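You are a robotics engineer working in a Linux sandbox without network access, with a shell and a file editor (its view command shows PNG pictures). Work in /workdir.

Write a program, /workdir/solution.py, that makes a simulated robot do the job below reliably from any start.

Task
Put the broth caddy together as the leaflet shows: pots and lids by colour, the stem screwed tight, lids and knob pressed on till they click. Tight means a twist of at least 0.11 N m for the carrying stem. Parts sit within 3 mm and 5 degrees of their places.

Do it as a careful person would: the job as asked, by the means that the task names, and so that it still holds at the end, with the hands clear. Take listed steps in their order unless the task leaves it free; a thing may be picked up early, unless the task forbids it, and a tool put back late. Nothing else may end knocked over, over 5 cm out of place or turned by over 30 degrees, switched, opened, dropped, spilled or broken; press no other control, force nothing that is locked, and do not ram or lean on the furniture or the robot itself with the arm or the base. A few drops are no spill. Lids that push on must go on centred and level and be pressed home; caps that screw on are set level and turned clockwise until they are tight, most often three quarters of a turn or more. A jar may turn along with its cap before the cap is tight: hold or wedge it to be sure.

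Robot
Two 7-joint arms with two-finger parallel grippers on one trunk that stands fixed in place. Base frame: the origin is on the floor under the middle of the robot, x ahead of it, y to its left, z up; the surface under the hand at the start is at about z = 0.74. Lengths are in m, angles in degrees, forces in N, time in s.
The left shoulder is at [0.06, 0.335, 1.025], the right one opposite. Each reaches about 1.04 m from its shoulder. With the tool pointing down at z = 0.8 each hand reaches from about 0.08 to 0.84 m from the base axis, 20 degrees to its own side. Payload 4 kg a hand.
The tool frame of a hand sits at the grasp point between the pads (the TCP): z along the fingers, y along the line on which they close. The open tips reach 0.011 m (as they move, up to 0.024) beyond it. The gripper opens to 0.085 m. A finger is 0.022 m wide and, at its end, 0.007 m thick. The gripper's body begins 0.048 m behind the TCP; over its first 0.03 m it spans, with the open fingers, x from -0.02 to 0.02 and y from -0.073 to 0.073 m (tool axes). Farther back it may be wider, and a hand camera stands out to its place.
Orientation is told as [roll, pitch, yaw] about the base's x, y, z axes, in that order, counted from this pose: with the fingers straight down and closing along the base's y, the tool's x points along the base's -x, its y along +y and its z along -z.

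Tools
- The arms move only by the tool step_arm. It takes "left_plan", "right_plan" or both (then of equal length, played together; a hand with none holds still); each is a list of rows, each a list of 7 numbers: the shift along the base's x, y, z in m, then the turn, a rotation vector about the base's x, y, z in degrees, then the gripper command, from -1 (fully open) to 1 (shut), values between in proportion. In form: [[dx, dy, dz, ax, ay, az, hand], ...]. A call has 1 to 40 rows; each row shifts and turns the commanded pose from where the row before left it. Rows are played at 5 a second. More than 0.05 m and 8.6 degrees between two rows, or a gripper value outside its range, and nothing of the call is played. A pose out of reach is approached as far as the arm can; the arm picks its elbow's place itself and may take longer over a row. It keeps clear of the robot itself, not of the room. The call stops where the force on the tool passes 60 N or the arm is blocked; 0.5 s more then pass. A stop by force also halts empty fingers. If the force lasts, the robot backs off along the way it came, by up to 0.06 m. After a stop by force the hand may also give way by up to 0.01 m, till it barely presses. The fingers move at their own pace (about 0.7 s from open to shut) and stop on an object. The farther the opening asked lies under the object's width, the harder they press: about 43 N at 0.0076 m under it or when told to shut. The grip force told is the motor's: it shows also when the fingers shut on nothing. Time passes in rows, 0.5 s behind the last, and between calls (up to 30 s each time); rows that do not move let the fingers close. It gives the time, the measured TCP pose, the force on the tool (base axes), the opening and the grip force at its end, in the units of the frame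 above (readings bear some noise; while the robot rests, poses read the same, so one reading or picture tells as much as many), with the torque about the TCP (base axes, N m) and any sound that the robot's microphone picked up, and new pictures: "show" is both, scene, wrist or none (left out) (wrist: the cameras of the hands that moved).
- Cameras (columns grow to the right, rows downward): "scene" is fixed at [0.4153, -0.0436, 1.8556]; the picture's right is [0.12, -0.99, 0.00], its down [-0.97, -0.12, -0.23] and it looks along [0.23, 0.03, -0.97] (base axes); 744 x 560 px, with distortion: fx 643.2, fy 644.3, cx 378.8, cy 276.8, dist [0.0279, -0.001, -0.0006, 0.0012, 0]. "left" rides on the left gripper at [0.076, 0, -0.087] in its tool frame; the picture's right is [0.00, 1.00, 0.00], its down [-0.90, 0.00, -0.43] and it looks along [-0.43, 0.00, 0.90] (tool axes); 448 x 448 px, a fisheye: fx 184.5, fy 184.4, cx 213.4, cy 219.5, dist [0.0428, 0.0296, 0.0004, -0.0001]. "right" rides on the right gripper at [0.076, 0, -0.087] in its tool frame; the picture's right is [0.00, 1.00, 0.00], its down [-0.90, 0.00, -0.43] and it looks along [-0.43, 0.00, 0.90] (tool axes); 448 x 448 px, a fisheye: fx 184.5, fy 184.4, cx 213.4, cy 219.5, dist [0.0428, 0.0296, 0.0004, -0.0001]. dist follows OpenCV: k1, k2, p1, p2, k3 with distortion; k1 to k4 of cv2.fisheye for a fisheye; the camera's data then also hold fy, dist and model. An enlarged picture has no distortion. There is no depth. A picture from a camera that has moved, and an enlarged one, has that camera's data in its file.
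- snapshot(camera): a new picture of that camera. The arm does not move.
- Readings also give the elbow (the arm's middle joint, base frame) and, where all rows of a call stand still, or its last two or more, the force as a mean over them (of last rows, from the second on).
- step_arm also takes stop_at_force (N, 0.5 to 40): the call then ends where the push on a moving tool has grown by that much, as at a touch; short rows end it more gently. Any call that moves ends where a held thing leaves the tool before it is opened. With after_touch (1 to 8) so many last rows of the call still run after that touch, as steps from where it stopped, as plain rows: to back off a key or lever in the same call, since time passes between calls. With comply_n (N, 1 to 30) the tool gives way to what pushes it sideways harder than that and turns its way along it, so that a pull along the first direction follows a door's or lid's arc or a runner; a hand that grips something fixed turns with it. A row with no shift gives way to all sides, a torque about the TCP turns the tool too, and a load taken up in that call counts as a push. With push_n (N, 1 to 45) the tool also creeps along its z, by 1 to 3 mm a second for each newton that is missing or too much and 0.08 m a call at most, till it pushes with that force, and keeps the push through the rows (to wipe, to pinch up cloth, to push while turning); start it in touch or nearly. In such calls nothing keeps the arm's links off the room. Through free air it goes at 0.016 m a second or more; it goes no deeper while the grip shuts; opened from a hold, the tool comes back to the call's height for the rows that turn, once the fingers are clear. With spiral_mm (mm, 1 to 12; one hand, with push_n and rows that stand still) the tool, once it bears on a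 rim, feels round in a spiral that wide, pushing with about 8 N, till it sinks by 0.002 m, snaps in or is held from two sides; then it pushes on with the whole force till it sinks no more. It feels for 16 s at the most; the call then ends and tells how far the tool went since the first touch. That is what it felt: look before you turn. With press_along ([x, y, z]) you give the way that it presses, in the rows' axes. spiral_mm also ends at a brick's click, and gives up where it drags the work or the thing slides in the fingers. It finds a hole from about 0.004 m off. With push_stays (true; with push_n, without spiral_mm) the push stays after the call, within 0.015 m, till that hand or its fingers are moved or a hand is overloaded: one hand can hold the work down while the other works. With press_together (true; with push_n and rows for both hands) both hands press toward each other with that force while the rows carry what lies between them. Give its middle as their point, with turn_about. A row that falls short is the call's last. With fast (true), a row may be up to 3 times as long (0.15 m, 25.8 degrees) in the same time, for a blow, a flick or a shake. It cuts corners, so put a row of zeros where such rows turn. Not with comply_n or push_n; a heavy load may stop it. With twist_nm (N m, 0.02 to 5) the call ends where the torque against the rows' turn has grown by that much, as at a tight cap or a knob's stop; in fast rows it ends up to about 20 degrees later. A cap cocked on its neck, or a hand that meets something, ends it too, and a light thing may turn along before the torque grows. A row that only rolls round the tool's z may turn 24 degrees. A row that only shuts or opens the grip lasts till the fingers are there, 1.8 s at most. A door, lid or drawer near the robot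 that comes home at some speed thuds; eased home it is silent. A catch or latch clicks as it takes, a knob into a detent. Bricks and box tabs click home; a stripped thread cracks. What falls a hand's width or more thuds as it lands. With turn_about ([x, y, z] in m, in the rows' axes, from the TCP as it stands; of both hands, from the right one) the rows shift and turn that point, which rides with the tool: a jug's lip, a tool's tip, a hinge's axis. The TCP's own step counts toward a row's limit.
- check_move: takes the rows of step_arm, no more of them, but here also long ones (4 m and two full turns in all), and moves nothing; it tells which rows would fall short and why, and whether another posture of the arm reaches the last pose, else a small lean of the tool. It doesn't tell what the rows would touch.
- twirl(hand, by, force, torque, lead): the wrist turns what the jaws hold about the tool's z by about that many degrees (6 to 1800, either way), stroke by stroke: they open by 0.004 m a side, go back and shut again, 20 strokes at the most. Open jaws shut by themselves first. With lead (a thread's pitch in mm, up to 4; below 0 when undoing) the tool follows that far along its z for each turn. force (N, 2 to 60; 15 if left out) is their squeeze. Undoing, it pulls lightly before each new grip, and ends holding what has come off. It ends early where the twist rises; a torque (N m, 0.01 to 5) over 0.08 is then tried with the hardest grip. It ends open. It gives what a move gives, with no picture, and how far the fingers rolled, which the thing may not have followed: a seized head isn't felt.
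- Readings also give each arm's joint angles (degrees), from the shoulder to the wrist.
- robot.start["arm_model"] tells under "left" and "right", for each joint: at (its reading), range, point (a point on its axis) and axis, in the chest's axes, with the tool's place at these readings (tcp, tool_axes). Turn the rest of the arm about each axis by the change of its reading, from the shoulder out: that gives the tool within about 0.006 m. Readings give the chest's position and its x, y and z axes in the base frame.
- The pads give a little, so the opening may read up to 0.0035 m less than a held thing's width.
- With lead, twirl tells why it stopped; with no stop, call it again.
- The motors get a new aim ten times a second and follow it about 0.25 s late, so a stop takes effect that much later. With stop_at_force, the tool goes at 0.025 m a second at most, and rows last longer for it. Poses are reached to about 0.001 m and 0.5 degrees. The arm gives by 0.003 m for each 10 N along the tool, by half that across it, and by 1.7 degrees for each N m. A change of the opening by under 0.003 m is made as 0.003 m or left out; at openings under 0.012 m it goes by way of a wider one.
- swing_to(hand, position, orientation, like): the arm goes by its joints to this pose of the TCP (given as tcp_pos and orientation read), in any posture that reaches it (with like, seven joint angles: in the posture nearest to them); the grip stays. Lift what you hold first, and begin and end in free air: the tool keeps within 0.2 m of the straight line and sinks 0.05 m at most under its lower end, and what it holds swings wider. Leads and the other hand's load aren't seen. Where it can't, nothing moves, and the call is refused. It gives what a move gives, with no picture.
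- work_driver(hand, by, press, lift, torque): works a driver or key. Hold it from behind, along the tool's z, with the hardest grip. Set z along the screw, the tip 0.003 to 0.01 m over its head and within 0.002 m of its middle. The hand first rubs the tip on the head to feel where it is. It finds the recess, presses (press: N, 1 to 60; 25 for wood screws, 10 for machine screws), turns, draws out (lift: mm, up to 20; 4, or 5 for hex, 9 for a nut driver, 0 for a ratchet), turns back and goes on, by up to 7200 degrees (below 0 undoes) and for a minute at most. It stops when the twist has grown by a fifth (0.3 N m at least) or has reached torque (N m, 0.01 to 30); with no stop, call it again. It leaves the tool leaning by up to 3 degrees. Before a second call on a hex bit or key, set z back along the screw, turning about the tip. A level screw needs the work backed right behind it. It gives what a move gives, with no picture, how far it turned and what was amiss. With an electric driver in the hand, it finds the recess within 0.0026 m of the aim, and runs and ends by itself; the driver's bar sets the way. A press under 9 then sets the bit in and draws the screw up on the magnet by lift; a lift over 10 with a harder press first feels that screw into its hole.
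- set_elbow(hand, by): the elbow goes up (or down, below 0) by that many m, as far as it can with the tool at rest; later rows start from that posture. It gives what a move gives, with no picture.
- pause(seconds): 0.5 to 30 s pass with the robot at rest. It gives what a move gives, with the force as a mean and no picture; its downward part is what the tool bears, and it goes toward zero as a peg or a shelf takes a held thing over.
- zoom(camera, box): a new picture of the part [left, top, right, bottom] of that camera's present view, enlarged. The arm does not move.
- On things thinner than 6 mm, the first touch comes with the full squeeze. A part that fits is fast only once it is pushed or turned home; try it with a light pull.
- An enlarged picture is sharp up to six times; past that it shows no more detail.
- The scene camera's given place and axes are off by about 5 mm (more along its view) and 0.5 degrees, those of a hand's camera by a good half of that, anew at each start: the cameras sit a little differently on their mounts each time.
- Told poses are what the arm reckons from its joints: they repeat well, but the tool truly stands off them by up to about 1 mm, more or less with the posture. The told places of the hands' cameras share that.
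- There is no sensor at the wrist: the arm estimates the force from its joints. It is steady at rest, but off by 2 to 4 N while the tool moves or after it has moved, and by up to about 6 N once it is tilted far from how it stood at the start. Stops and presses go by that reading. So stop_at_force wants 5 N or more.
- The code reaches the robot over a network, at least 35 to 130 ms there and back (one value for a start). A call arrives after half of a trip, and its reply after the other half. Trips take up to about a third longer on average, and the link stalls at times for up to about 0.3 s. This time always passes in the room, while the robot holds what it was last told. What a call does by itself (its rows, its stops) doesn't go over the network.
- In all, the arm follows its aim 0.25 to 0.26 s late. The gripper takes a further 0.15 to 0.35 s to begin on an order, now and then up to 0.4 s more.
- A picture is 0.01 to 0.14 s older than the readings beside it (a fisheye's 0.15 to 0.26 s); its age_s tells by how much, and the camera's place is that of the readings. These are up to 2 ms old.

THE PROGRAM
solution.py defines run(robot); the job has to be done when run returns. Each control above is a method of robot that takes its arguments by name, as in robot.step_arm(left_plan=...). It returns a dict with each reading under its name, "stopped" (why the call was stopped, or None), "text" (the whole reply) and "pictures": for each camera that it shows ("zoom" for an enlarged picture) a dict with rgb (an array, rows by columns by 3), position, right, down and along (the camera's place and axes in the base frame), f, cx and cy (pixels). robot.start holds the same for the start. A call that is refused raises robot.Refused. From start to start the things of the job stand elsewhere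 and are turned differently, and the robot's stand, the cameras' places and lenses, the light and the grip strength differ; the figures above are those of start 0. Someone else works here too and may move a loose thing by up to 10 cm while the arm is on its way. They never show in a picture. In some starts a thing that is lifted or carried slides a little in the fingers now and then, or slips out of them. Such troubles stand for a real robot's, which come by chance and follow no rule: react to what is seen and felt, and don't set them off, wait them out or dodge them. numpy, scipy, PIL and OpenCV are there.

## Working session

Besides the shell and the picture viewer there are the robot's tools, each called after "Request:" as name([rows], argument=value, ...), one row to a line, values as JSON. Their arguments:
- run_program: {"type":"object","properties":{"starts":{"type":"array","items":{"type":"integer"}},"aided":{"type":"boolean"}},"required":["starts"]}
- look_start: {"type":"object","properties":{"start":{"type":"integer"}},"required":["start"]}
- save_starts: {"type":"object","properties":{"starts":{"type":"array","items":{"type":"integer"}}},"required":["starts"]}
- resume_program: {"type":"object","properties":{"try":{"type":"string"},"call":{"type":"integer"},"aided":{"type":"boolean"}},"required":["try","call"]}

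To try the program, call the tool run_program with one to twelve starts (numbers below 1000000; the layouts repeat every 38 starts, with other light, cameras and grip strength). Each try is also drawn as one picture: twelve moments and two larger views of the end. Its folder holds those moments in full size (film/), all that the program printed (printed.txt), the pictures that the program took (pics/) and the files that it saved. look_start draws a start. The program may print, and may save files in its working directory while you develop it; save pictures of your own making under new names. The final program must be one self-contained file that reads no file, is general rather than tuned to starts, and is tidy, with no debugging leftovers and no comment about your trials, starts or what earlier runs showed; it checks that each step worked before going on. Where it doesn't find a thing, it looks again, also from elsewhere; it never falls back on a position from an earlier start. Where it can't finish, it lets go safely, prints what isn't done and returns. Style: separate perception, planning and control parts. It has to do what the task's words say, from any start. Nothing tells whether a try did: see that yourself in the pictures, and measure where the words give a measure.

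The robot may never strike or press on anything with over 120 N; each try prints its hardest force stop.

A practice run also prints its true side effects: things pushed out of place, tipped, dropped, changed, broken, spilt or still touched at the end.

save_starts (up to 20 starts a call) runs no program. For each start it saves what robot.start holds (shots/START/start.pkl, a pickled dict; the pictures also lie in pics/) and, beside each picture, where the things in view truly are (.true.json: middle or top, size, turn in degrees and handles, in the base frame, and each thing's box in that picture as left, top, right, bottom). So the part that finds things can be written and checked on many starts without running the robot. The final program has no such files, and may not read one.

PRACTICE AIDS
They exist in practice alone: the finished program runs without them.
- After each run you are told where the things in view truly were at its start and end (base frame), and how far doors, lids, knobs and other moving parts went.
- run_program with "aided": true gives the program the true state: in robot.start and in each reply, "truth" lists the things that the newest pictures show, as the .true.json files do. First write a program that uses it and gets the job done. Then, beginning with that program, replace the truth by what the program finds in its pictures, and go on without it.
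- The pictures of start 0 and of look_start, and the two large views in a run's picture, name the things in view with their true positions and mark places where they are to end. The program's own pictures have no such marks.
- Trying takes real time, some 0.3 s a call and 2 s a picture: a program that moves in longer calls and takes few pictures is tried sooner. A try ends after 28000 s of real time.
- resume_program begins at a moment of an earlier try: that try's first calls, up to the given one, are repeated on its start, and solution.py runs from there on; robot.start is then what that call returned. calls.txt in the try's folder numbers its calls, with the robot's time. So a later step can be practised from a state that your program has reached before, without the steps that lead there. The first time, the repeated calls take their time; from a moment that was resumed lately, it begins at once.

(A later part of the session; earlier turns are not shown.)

```bash
cd /workdir && wc -l src/*.py && awk 'length>100 {print FILENAME": "FNR}' src/*.py; cat src/00_head.py src/70_job.py
```

```text
   34 src/00_head.py
  124 src/10_geometry.py
  247 src/20_shapes.py
  237 src/30_vision.py
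  303 src/35_finders.py
  275 src/40_scene.py
  351 src/50_planning.py
  115 src/60_control.py
  344 src/70_job.py
 2030 total
"""Puts the broth caddy together: stem, pots, lids and knob, in the leaflet's order.

Perception fits models of the parts to the edges in the hand cameras' pictures.
Planning chooses hands, grasps and routes that are in reach and clear of everything else.
Control moves the arms, by feel wherever they may touch something.
The job ties these together, checks every step and starts over from what it sees after a setback.

Lengths are in metres and angles in degrees, unless a name or a comment says otherwise.
"""

import itertools
from dataclasses import dataclass

import cv2
import numpy as np
from scipy.optimize import least_squares, linear_sum_assignment
from scipy.spatial.transform import Rotation

COLOURS = ("white", "blue", "green", "yellow", "red")
SIDES = {"left": 1, "right": -1}

TABLE_Z = 0.74
BOARD_Z = TABLE_Z + 0.008
CADDY_TOP_Z = TABLE_Z + 0.026
HOLE_Z = TABLE_Z + 0.004
POT_TOP_Z = HOLE_Z + 0.058
FREE_STRIP_X = 0.37  # bare table between the robot and the boards, where parts can be stood up
BOARDS_FROM_X = 0.41


class Setback(Exception):
    """A step did not work out; the job looks again and has another go."""


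# ======================================================================================
# The job
# ======================================================================================

GOES_PER_PART = 14
CLICK_FORCES = (14, 24, 32, 40)
THREAD_PITCH_MM = 1.25
TIGHT_NM = 0.2
LOOKOUTS = ((0.62, 0.30), (0.64, 0.48), (0.62, 0.10), (0.44, 0.12), (0.44, 0.38))


def other(hand):
    return "left" if hand == "right" else "right"


def nearer_hand(spot):
    return "left" if spot[1] > -0.03 else "right"


class Job:
    def __init__(self, robot):
        self.scene = Scene()
        self.arms = Arms(robot)
        self.eyes = Eyes(robot, self.arms, self.scene)
        self.planner = Planner(self.scene)

    # ---- getting about

    def travel(self, hand, goal):
        arms = self.arms
        goal = within_reach(hand, goal)
        distance, turning = arms.tool(hand).apart(goal)
        if distance > 0.003 or turning > 1.5:
            arms.follow(hand, self.planner.route(hand, arms.tool(hand), goal, arms.loads[hand]))
        arms.move(hand, goal)

    def park(self, hand):
        if norm(self.arms.tool(hand).p - parking(hand).p) > 0.02:
            self.travel(hand, parking(hand))

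    def look_from(self, hand, spot, height=0.96, yaw=90):
        self.park(other(hand))
        self.travel(hand, looking_at(hand, spot, height, yaw * SIDES[hand]))

    # ---- finding things

    def find_caddy(self, hand):
        side = SIDES[hand]
        for x, y in ((0.60, 0.0), (0.68, 0.04), (0.52, 0.04), (0.60, 0.14), (0.60, -0.10)):
            self.look_from(hand, (x, y * side))
            if self.eyes.find_caddy(hand):
                return
        raise Setback("the caddy is not to be seen")

    def calibrate(self, hand):
        """Finds how the hand's camera sits on its mount, from three sides of the caddy."""
        for _ in range(3):
            self.find_caddy(hand)
            sightings = []
            for yaw in (30, 120, 210):
                self.look_from(hand, self.scene.caddy.p, 0.90, yaw)
                sightings.append(self.eyes.sight_caddy(hand))
            if all(sightings):
                mount, caddy, misfit = solve_mount(sightings)
                if misfit < 6:
                    self.eyes.mounts[hand], self.scene.caddy = mount, caddy
                    return
        raise Setback("the caddy doesn't look the same from all sides")

    def find_parts(self, hand, parts, spots):
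        for spot in spots:
            missing = [part for part in parts if part.pose is None]
            if missing:
                self.look_from(hand, spot)
                self.eyes.find_parts(hand, missing)

    def survey(self):
        scene = self.scene
        stem, pots, lids, knob = scene.steps
        for hand, parts in (("left", stem + pots), ("right", lids + knob)):
            self.calibrate(hand)
            self.find_parts(hand, parts, [(x, y * SIDES[hand]) for x, y in LOOKOUTS[:3]])
        scene.back_wall = scene.cloud()[:, 0].max()

    def find_again(self, part):
        """Looks for a part where it was last, then all over the table."""
        part.astray = True
        last = part.last_place if part.last_place is not None else self.scene.caddy.p
        lookouts = [(x, y * side) for x, y in LOOKOUTS for side in SIDES.values()]
        for spot in [last[:2]] + sorted(lookouts, key=lambda spot: norm(spot - last[:2])):
            hand = nearer_hand(spot)
            self.find_parts(hand, [part], [spot])
            if part.pose is not None:
                knocked = self.eyes.recheck_near(hand, last, but=part)
                for neighbour in knocked:
                    neighbour.astray = True
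                self.find_parts(hand, knocked, [spot])
                return
        part.mirages = []
        part.goes += GOES_PER_PART // 4
        raise Setback("it is not to be seen")

    # ---- picking up and putting down

    def approach(self, part):
        """Plans a transfer and brings the hand over the part, until plan and last look agree."""
        arms = self.arms
        looked = None
        for _ in range(5):
            transfer = self.planner.transfer(part, {hand: arms.tool(hand) for hand in SIDES})
            if transfer is None:
                return None
            hand, hover = transfer.hand, transfer.pick.backed(STANDOFF)
            distance, turning = arms.tool(hand).apart(hover)
            self.park(other(hand))
            arms.openings[hand] = transfer.grasp.opening
            if looked == hand and distance < 0.04 and turning < 35:
                return transfer
            self.travel(hand, hover)
            if not self.eyes.track_part(hand, part, part.pose.p):
                raise Setback("it is no longer where it was")
            looked = hand
        raise Setback("it doesn't keep its place")

    def pick_up(self, transfer):
        arms, hand, grasp, pick = self.arms, transfer.hand, transfer.grasp, transfer.pick
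        part = grasp.part
        self.travel(hand, pick.backed(STANDOFF - 0.015))
        touched = arms.feel(hand, pick, TOUCH + 2)
        short = pick.to_local(arms.tool(hand).p) @ -UP
        if short > 0.007:
            arms.move(hand, pick.backed(STANDOFF))
            raise Setback("the fingers met something on their way down")
        arms.move(hand, pick.backed(short + 0.002) if touched or short > 0.002 else pick, 0.0015)
        arms.fingers(hand, SHUT)
        if abs(arms.width(hand) - grasp.width) > 0.003:
            if arms.width(hand) < 0.003 and part.astray:
                part.mirages.append(part.pose.p)
            self.let_go(hand, grasp)
            raise Setback("the fingers did not close on it as planned")
        arms.loads[hand], part.pose, part.mirages = grasp, None, []
        arms.move(hand, pick.raised(0.04), 0.01)

    def let_go(self, hand, grasp):
        """Opens the fingers in two stages, so that a part that rolls comes to rest between them."""
        arms = self.arms
        arms.loads[hand] = None
        width = max(grasp.width, arms.width(hand))
        for room in (0.004, 0.012):
            arms.fingers(hand, min(OPEN, width + room))
        arms.move(hand, arms.tool(hand).backed(STANDOFF), 0.01)

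    def put_down(self, hand):
        """Sets what the hand holds on the free strip of the table."""
        arms, grasp = self.arms, self.arms.loads[hand]
        self.travel(hand, self.planner.putting_down(hand, grasp)[0].raised(0.06))
        self.eyes.measure_load(hand)
        tool, goal = self.planner.putting_down(hand, grasp)
        self.travel(hand, tool.raised(0.06))
        arms.feel(hand, tool.raised(-0.01), TOUCH)
        grasp.part.pose, grasp.part.last_place, grasp.part.astray = goal, goal.p, False
        self.let_go(hand, grasp)
        self.eyes.track_part(hand, grasp.part, goal.p)

    def nudge(self, part):
        """Pushes a part that no grasp fits a little way with the shut finger tips."""
        arms, hand = self.arms, nearer_hand(part.pose.p)
        self.look_from(hand, part.pose.p)
        if not self.eyes.track_part(hand, part, part.pose.p):
            raise Setback("it is no longer where it was")
        beside, way = self.planner.nudging(part, hand, arms.tool(hand))
        arms.openings[hand] = SHUT
        self.travel(hand, beside.backed(STANDOFF))
        if not arms.feel(hand, beside, TOUCH):
            arms.feel(hand, beside.shifted(0.045 * way), TOUCH)
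        part.pose = None
        arms.move(hand, arms.tool(hand).backed(STANDOFF), 0.01)

    # ---- putting in

    def carry_to_seat(self, transfer):
        """Brings the held part above its seat; gives the tool pose that has it home."""
        arms, eyes, scene = self.arms, self.eyes, self.scene
        hand, grasp, part = transfer.hand, transfer.grasp, transfer.grasp.part
        home = transfer.place
        for _ in range(3):
            before = scene.seat(part)
            self.travel(hand, home.raised(max(0.125 - part.kind.seat_height, 0.045)))
            if not eyes.track_caddy(hand):
                self.find_caddy(hand)
            home = self.planner.seating(hand, grasp, scene.seat(part), home)
            if norm(scene.seat(part).p - before.p) < 0.01:
                break
        for _ in range(3):
            self.travel(hand, home.raised(part.kind.way_in + 0.04))
            seat = eyes.measure_seat(hand, part)
            if not eyes.measure_load(hand):
                raise Setback("it can't be made out between the fingers")
            home = self.planner.seating(hand, grasp, seat, arms.tool(hand))
            if arms.tool(hand).apart(home)[1] < 12:
                return home
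        raise Setback("it keeps shifting in the fingers")

    def lower_in(self, hand, home, kind):
        """Lowers the part into its place by feel."""
        arms, way_in, enough = self.arms, kind.way_in, kind.play
        arms.move(hand, home.raised(way_in + 0.018))
        arms.move(hand, home.raised(way_in + 0.007))
        arms.line_up(hand, home)
        arms.feel(hand, arms.tool(hand).raised(home.p[2] - 0.004 - arms.tool(hand).p[2]), TOUCH)
        if arms.tool(hand).p[2] > home.p[2] + enough:
            arms.press(hand, 10, spiral_mm=3)
            arms.ease(hand)
        if arms.tool(hand).p[2] > home.p[2] + enough:
            arms.move(hand, home.raised(way_in + 0.02))
            raise Setback("it did not go in")

    def press_until_click(self, hand, heard):
        arms = self.arms
        for force in CLICK_FORCES:
            if arms.clicks == heard:
                arms.press(hand, force)
        arms.ease(hand)
        return arms.clicks > heard

    def screw_tight(self, hand, home):
        """Turns the stem home while the other hand keeps the caddy from turning along."""
        arms, holder = self.arms, other(hand)
        brace = self.planner.bracing(holder, home)
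        arms.openings[holder] = SHUT
        self.travel(holder, brace.backed(0.2))
        try:
            arms.move(holder, brace.raised(0.015))
            if not arms.feel(holder, brace.raised(-0.02), TOUCH):
                raise Setback("the other hand did not meet the caddy")
            arms.press(holder, 20, push_stays=True)
            for _ in range(5):
                stopped = arms.twirl(hand, 720, force=20, torque=TIGHT_NM, lead=THREAD_PITCH_MM)
                if "torque" in stopped:
                    arms.loads[hand], self.scene.stem.on_caddy = None, True
                    return
                yaw = arms.tool(hand).lean_and_yaw()[1]
                arms.move(hand, Pose.of_tool(home.p + 0.002 * UP, yaw), 0.001)
            arms.twirl(hand, -1800, force=20, lead=-THREAD_PITCH_MM)
            arms.fingers(hand, SHUT)
            raise Setback("it does not get tight")
        finally:
            arms.move(holder, brace.raised(0.02), 0.01)
            arms.move(holder, brace.backed(0.2), 0.01)
            self.park(holder)

    def put_in(self, transfer):
        arms, hand, grasp = self.arms, transfer.hand, transfer.grasp
        part, heard = grasp.part, arms.clicks
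        home = self.carry_to_seat(transfer)
        self.lower_in(hand, home, part.kind)
        if part.shape is STEM:
            self.screw_tight(hand, home)
        elif part.shape is not POT and not self.press_until_click(hand, heard):
            arms.move(hand, home.raised(part.kind.way_in + 0.02))
            raise Setback("it did not click")
        self.let_go(hand, grasp)
        part.on_caddy = True
        part.done = self.eyes.is_home(hand, part)

    def confirm(self, part):
        """Looks from three sides whether a part is home; if it isn't, it has to be found again."""
        hand = nearer_hand(self.scene.caddy.p)
        for yaw in (60, 150, 105):
            self.look_from(hand, self.scene.caddy.p, 0.95, yaw)
            if not self.eyes.track_caddy(hand):
                self.find_caddy(hand)
            if self.eyes.is_home(hand, part):
                part.done = True
                return
        part.on_caddy, part.last_place = False, self.scene.seat(part).p
        raise Setback("it does not show in its place")

    def pull_caddy(self, distance):
        """Draws the caddy toward the robot with the finger tips in its nearest hole."""
        arms, hand = self.arms, self.planner.screwing_hand()
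        self.park(other(hand))
        inside = self.planner.pulling(hand, arms.tool(hand))
        arms.openings[hand] = SHUT
        self.travel(hand, inside.raised(0.04))
        if not arms.feel(hand, inside, BUMP):
            arms.feel(hand, inside.shifted([-distance - 0.02, 0, 0]), BUMP)
        arms.move(hand, arms.tool(hand).shifted([0.004, 0, 0.05]), 0.01)
        self.find_caddy(hand)

    # ---- the whole

    def advance(self, part):
        """One go at a part: to its place, or to where it can be taken better."""
        if part.on_caddy:
            self.confirm(part)
            return
        if part.shape is STEM and self.planner.caddy_pull() > 0:
            self.pull_caddy(self.planner.caddy_pull())
            return
        if part.pose is None:
            self.find_again(part)
        transfer = self.approach(part)
        if transfer is None:
            self.nudge(part)
            return
        self.pick_up(transfer)
        if transfer.goal is None:
            self.put_in(transfer)
        else:
            self.put_down(transfer.hand)

    def empty_hands(self):
        for hand in SIDES:
            if self.arms.loads[hand]:
                self.put_down(hand)

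    def assemble(self):
        while (part := self.scene.next_part()) and part.goes < GOES_PER_PART:
            part.goes += 1
            try:
                self.empty_hands()
                self.advance(part)
            except Setback as setback:
                part.setbacks += 1
                print(f"{part.name}: {setback}")

    def run(self):
        try:
            self.survey()
            self.assemble()
        except Setback as setback:
            print(f"Cannot go on: {setback}")
        for clear_up in (self.empty_hands, lambda: self.park("left"), lambda: self.park("right")):
            try:
                clear_up()
            except Setback as setback:
                print(f"While clearing the hands: {setback}")
        left_over = [part.name for part in self.scene.parts if not part.done]
        print(f"Not done: {', '.join(left_over)}" if left_over else "The caddy is put together.")


def run(robot):
    Job(robot).run()
```

```bash
cd /workdir && cat src/10_geometry.py src/20_shapes.py
```

```text
# ======================================================================================
# Geometry
# ======================================================================================

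UP = np.array([0.0, 0.0, 1.0])
TOOL_DOWN = np.diag([-1.0, 1.0, -1.0])


def unit(v):
    v = np.asarray(v, float)
    return v / np.maximum(np.linalg.norm(v, axis=-1, keepdims=True), 1e-12)


def norm(v):
    return float(np.linalg.norm(v))


def level_distance(a, b):
    return float(np.hypot(a[0] - b[0], a[1] - b[1]))


def turn(rotvec):
    return cv2.Rodrigues(np.asarray(rotvec, float))[0]


def turn_of(matrix):
    return Rotation.from_matrix(matrix).as_rotvec()


def turn_z(degrees):
    return turn(UP * np.radians(degrees))


def heading(degrees):
    return np.array([np.cos(np.radians(degrees)), np.sin(np.radians(degrees)), 0.0])


def azimuth(v):
    return float(np.degrees(np.arctan2(v[1], v[0])))


def angle(a, b):
    return float(np.degrees(np.arccos(np.clip(unit(a) @ unit(b), -1, 1))))


def wrap(degrees):
    return (degrees + 180.0) % 360.0 - 180.0


def shortest_turn(a, b):
    """Rotation vector that carries direction a to direction b."""
    axis = np.cross(a, b)
    if norm(axis) < 1e-9:
        axis = np.cross(a, [1.0, 0.0, 0.0] if abs(a[0]) < 0.9 else [0.0, 1.0, 0.0])
    return unit(axis) * np.radians(angle(a, b))


def leaning(tilt, toward):
    """Unit vector that leans from the vertical by `tilt` toward the azimuth `toward`."""
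    return np.cos(np.radians(tilt)) * UP + np.sin(np.radians(tilt)) * heading(toward)


def ramp(x, none, full):
    """0 where x is at `none`, 1 where it is at `full`, and linear between."""
    return np.clip((x - none) / (full - none), 0, 1)


class Pose:
    """A rigid placement. For parts, z is the axis of symmetry and p the middle."""

    def __init__(self, p, R=None):
        self.p = np.array(p, float)
        self.R = np.eye(3) if R is None else np.array(R, float)

    @staticmethod
    def of_part(p, axis):
        tip_over = turn([0.0, np.radians(angle(axis, UP)), 0.0])
        return Pose(p, turn_z(azimuth(axis)) @ tip_over)

    @staticmethod
    def of_tool(p, yaw, back=UP):
        """Tool pose whose wrist lies in the direction `back` from the fingers."""
        return Pose(p, turn(shortest_turn(UP, unit(back))) @ turn_z(yaw) @ TOOL_DOWN)

    @property
    def axis(self):
        return self.R[:, 2]

    @property
    def tilt(self):
        return angle(self.axis, UP)

    def __matmul__(self, other):
        return Pose(self.p + self.R @ other.p, self.R @ other.R)

    def inverse(self):
        return Pose(-self.R.T @ self.p, self.R.T)

    def to_world(self, points):
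        return points @ self.R.T + self.p

    def to_local(self, points):
        return (points - self.p) @ self.R

    def shifted(self, by):
        return Pose(self.p + by, self.R)

    def raised(self, by):
        return self.shifted(by * UP)

    def backed(self, by):
        """A tool pose drawn back along its own fingers."""
        return self.shifted(-by * self.axis)

    def apart(self, other):
        """The distance and the angle between two poses."""
        return norm(other.p - self.p), float(np.degrees(norm(turn_of(other.R @ self.R.T))))

    def lean_and_yaw(self):
        """Splits a tool pose into a lean (rotation vector) and a yaw (degrees)."""
        lean = shortest_turn(UP, -self.axis)
        return lean, azimuth((turn(-lean) @ self.R @ TOOL_DOWN)[:, 0])


# ======================================================================================
# Models of the parts and of the hand
# ======================================================================================

CREASE_WEIGHT = 0.3  # a crease shows less surely than a silhouette does
SHUT, OPEN = 0.0, 0.085


class Outline:
    """Points on edges that a camera should see, with the edge's direction and a weight."""

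    def __init__(self, points, tangents, weights):
        self.points, self.tangents, self.weights = points, tangents, weights

    def __getitem__(self, keep):
        return Outline(self.points[keep], self.tangents[keep], self.weights[keep])

    def __len__(self):
        return len(self.points)

    @staticmethod
    def join(pieces):
        return Outline(*(np.concatenate(column) for column in zip(*pieces)))


def ring_directions(radius, spacing):
    count = max(8, int(2 * np.pi * radius / spacing))
    a = np.arange(count) * 2 * np.pi / count
    zero = np.zeros(count)
    return np.c_[np.cos(a), np.sin(a), zero], np.c_[-np.sin(a), np.cos(a), zero]


def revolved(profile):
    """Points on the circles that (radius, height) pairs sweep round the z axis."""
    return np.concatenate([r * ring_directions(r, 0.006)[0] + z * UP for r, z in profile])


class Solid:
    """A solid of revolution, from a profile of (radius, height, rounding) in millimetres."""

    CELL = 0.00025

    def __init__(self, profile):
        table = np.array(profile, float) / 1000
        self.height = table[:, 1].max()
        self.radius = table[:, 0].max()
        self.corners = table[:, :2] - [0, self.height / 2]
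        self.rounding = table[:, 2]
        self.reach = float(np.linalg.norm(self.corners, axis=1).max())
        sides = np.diff(self.corners, axis=0)
        self.normals = unit(np.c_[sides[:, 1], -sides[:, 0]])
        before, after = np.roll(self.normals, 1, axis=0), self.normals
        mitres = (before + after) / np.maximum(1 + np.sum(before * after, axis=1), 0.1)[:, None]
        self.hubs = self.corners[:-1] - self.rounding[:-1, None] * mitres
        spokes = self.rounding[:-1, None, None] * np.stack([before, after], axis=1)
        polygon = np.vstack([*(self.hubs[:, None] + spokes), self.corners[-1]])
        self.starts, self.sides = polygon[1::2], polygon[2::2] - polygon[1::2]
        self.core = self.cells_within(polygon + [0, self.height / 2])
        self.skin = revolved(np.concatenate([np.linspace(a, b, int(norm(b - a) / 0.007) + 2)[:-1]
                                             for a, b in zip(self.corners, self.corners[1:])]))

    def cells_within(self, polygon):
        """A grid over the half section (height by radius), true well inside the polygon."""
        size = int(self.height / self.CELL) + 1, int(self.radius / self.CELL) + 1
        filled = np.zeros(size, np.uint8)
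        cv2.fillPoly(filled, [np.round(polygon / self.CELL).astype(np.int32)], 1)
        kernel = cv2.getStructuringElement(cv2.MORPH_ELLIPSE, (7, 7))
        padded = cv2.copyMakeBorder(filled, 3, 3, 0, 3, cv2.BORDER_CONSTANT, value=0)
        return cv2.erode(padded, kernel)[3:-3, :-3] > 0

    def edges(self, eye, spacing):
        """Silhouettes (weight 1) and creases (less) as seen from `eye`, in the solid's frame."""
        pieces = []
        for j in range(1, len(self.corners) - 1):
            before, after, hub = self.normals[j - 1], self.normals[j], self.hubs[j]
            convex = before[0] * after[1] - before[1] * after[0] > 0
            out, along = ring_directions(self.corners[j, 0], spacing)
            sight = np.c_[hub[0] - out @ eye, np.full(len(out), hub[1] - eye[2])]
            s0, s1 = sight @ before, sight @ after
            rim = (s0 * s1 < 0) & convex
            crease = (s0 < 0) & (s1 < 0) & (before @ after < 0.9)
            grazing = np.abs(s1)[:, None] * before + np.abs(s0)[:, None] * after
            spot = hub + self.rounding[j] * unit(np.where(rim[:, None], grazing, before + after))
            weights = np.where(rim, 1.0, np.where(crease, CREASE_WEIGHT, 0.0))
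            pieces.append((out * spot[:, :1] + UP * spot[:, 1:], along, weights))
        for start, side, normal in zip(self.starts, self.sides, self.normals):
            if normal[0] < 0.3 or norm(side) < 0.003:
                continue
            cosine = (start - [0, eye[2]]) @ normal / (normal[0] * max(norm(eye[:2]), 1e-9))
            count = max(1, int(norm(side) / spacing))
            spots = start + side * ((np.arange(count) + 0.5) / count)[:, None]
            for sign in (-1, 1):
                out = heading(azimuth(eye) + sign * np.degrees(np.arccos(np.clip(cosine, -1, 1))))
                along = np.tile(unit(out * side[0] + UP * side[1]), (count, 1))
                pieces.append((out * spots[:, :1] + UP * spots[:, 1:], along,
                               np.full(count, float(abs(cosine) < 1))))
        return Outline.join(pieces)

    def hides(self, eye, points):
        """Which of the points lie behind the solid as seen from `eye` (the solid's frame)."""
        toward = eye - points
        length = np.linalg.norm(toward, axis=1)
        toward = toward / length[:, None]
        middle = -np.sum(points * toward, axis=1)
        half = np.sqrt(np.maximum(self.reach ** 2 - np.sum(points ** 2, axis=1) + middle ** 2, 0))
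        near, far = np.maximum(middle - half, 0.001), np.minimum(middle + half, length)
        hidden = np.zeros(len(points), bool)
        test = far > near
        steps = near[test, None] + (far - near)[test, None] * np.linspace(0, 1, 48)
        q = points[test, None] + steps[..., None] * toward[test, None]
        row = np.round((q[..., 2] + self.height / 2) / self.CELL).astype(int)
        column = np.round(np.hypot(q[..., 0], q[..., 1]) / self.CELL).astype(int)
        inside = (row >= 0) & (row < self.core.shape[0]) & (column < self.core.shape[1])
        hidden[test] = (inside & self.core[row * inside, column * inside]).any(axis=1)
        return hidden

    def outline(self, eye, spacing):
        edges = self.edges(eye, spacing)
        edges = edges[edges.weights > 0]
        return edges[~self.hides(eye, edges.points)]

    def depth_below_middle(self, axis):
        """How far the lowest point lies under the middle when the axis points this way."""
        across = np.hypot(axis[0], axis[1])
        return float(np.max(self.corners[:, 0] * across - self.corners[:, 1] * axis[2]))


class Circles:
    """A flat pattern of circles, each given as (middle, radius, weight)."""

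    def __init__(self, circles):
        self.circles = circles

    def outline(self, eye, spacing):
        pieces = []
        for middle, radius, weight in self.circles:
            out, along = ring_directions(radius, spacing)
            pieces.append((middle + radius * out, along, np.full(len(out), weight)))
        return Outline.join(pieces)


# The caddy's frame lies on its top, at the foot of the stud, with x toward a ring.
CADDY_RADIUS, RING_OUTER, RING_INNER = 0.1019, 0.0325, 0.0255
RINGS = np.array([0.067 * heading(72 * k) for k in range(5)])
CADDY = Circles([(np.zeros(3), CADDY_RADIUS, CREASE_WEIGHT)]
                + [(middle, RING_OUTER, 1.0) for middle in RINGS]
                + [(middle, RING_INNER, CREASE_WEIGHT) for middle in RINGS])
CADDY_BODY = Solid([(0, 0, 0), (101.9, 0, 0), (101.9, 26, 0), (0, 26, 0)])
CADDY_SKIN = revolved([(r, 0) for r in np.linspace(0, CADDY_RADIUS, 12)] + [(0.004, 0.012)])

POT = Solid([(0, 0, 0), (24.9, 0, 3), (24.9, 58, 0.6), (22.1, 58, 0), (22.1, 5, 0), (0, 5, 0)])
LID = Solid([(0, 0, 0), (20, 0, 0), (21.8, 3.5, 0), (21.8, 6, 0), (26, 6, 0), (26, 9, 0),
             (9.1, 10.8, 0), (10.5, 22, 0), (9, 23.5, 0), (0, 23.5, 0)])
STEM = Solid([(0, 15, 0), (4.2, 15, 0), (4.2, 0, 0), (12.25, 0, 0.9), (12.25, 80, 0.9),
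              (4.9, 80, 0), (4.9, 89, 1.6), (0, 89, 0)])
KNOB = Solid([(0, 10, 0), (5.3, 10, 0), (5.3, 0, 0), (11.4, 0, 0.5), (11.4, 10, 0),
              (18.9, 10, 1.7), (18.9, 24, 4.1), (0, 24, 0)])
POT_MOUTH = Circles([(UP * POT.height / 2, radius, 1.0) for radius in (0.0249, 0.0221)])


@dataclass
class Kind:
    """A sort of part, and what the robot has to know to see it and to handle it."""

    name: str
    shape: Solid
    attitudes: list  # (tilt, number of directions) in which it usually lies
    flat_tilts: tuple  # tilts at which it rests on a flat surface
    drop_tilts: tuple  # tilts at which it may be let go on the table
    grips: list  # (width, height above the foot, how far the finger tips may go past it)
    seat_height: float  # of its foot over the caddy's top, when it is home
    way_in: float  # from where it first meets its place until it is home
    play: float  # how far above home it may stop before it is pressed or screwed
    direct_tilt: float  # up to this tilt it goes straight to its place, else it is stood up first
    grip_slant: float  # the most that the fingers may slant to its axis when they put it in

    def rests_flat(self, pose):
        return min(abs(pose.tilt - tilt) for tilt in self.flat_tilts) < 1.5

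    def axes(self, anyhow):
        """The directions to try for its axis: the usual ones, or all."""
        attitudes = list(self.attitudes)
        if anyhow:
            step = 14 if self.shape is STEM else 22
            attitudes += [(tilt, round(360 / step * np.sin(np.radians(tilt))))
                          for tilt in range(step, 175, step)]
        return [leaning(tilt, 360 * k / count) for tilt, count in attitudes for k in range(count)]


DEPTHS = (0.011, 0.0075, 0.005, 0.003)
KINDS = {kind.name: kind for kind in (
    Kind("stem", STEM, attitudes=[(0, 1), (90, 36)],
         flat_tilts=(0, 90), drop_tilts=(0, 90),
         grips=[(0.025, 0.060, (0.022, 0.015, 0.005, 0.003))]
         + [(0.025, height, DEPTHS) for height in (0.045, 0.070, 0.030, 0.015)],
         seat_height=0.0, way_in=0.012, play=0.008, direct_tilt=5, grip_slant=0),
    Kind("pot", POT, attitudes=[(0, 1), (16, 8), (90, 18), (180, 1)],
         flat_tilts=(0, 90, 180), drop_tilts=(0, 90, 180),
         grips=[(0.050, 0.048, (0.016, 0.011, 0.005)), (0.050, 0.030, DEPTHS),
                (0.050, 0.010, (0.016, 0.011, 0.005))],
         seat_height=-0.022, way_in=0.022, play=0.004, direct_tilt=30, grip_slant=35),
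    Kind("lid", LID, attitudes=[(0, 1), (20, 8), (139, 12), (180, 1)],
         flat_tilts=(0, 180), drop_tilts=(0, 20, 40, 139, 180),
         grips=[(0.021, 0.022, (0.0095, 0.007, 0.0055, 0.004)),
                (0.052, 0.0075, (0.007, 0.005, 0.003))],
         seat_height=0.030, way_in=0.006, play=0.0035, direct_tilt=30, grip_slant=30),
    Kind("knob", KNOB, attitudes=[(0, 1), (20, 6), (51, 12), (90, 12), (180, 1)],
         flat_tilts=(0, 90, 180), drop_tilts=(0, 51, 90, 180),
         grips=[(0.038, 0.016, (0.010, 0.007, 0.005, 0.003)),
                (0.038, 0.012, (0.007, 0.005, 0.003))],
         seat_height=0.080, way_in=0.009, play=0.007, direct_tilt=5, grip_slant=25))}


def tip_reach(opening):
    """How far the finger tips stand beyond the TCP: they swing forward as they close."""
    return float(np.sqrt(0.0575 ** 2 - (opening / 2 - 0.0057) ** 2) - 0.033)


def hand_boxes(opening):
    """The hand as boxes (low corner, high corner) in the tool frame; fingers come first."""
    tip, half = tip_reach(opening), opening / 2
    finger = [((-0.011, half, tip - 0.038), (0.011, half + 0.008, tip)),
              ((-0.009, half, tip - 0.040), (0.009, half + 0.015, tip - 0.015)),
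              ((-0.019, half + 0.001, tip - 0.075), (0.019, half + 0.031, tip - 0.040))]
    mirrored = [((a[0], -b[1], a[2]), (b[0], -a[1], b[2])) for a, b in finger]
    span = max(half + 0.031, 0.062)
    body = [((-0.020, -span, -0.085), (0.020, span, -0.048)),
            ((-0.039, -0.045, -0.150), (0.039, 0.045, -0.078)),
            ((0.040, -0.019, -0.125), (0.100, 0.019, -0.070)),
            ((-0.047, -0.047, -0.350), (0.047, 0.047, -0.150)),
            ((0.040, -0.047, -0.200), (0.085, 0.047, -0.145))]
    return np.array(finger + mirrored + body)


def hand_corners(opening):
    return np.array([corner for box in hand_boxes(opening) for corner in itertools.product(*box.T)])


def hand_gap(opening, points):
    """The least distance between the hand and points in the tool frame; 0 if one is inside."""
    boxes = hand_boxes(opening)
    low, high = boxes.min(axis=(0, 1)) - 0.02, boxes.max(axis=(0, 1)) + 0.02
    points = points[np.all((points > low) & (points < high), axis=1)]
    outside = np.maximum(boxes[:, :1] - points, points - boxes[:, 1:]).clip(min=0)
    return float(np.sqrt(np.min(np.sum(outside ** 2, axis=2), initial=0.02 ** 2)))
```

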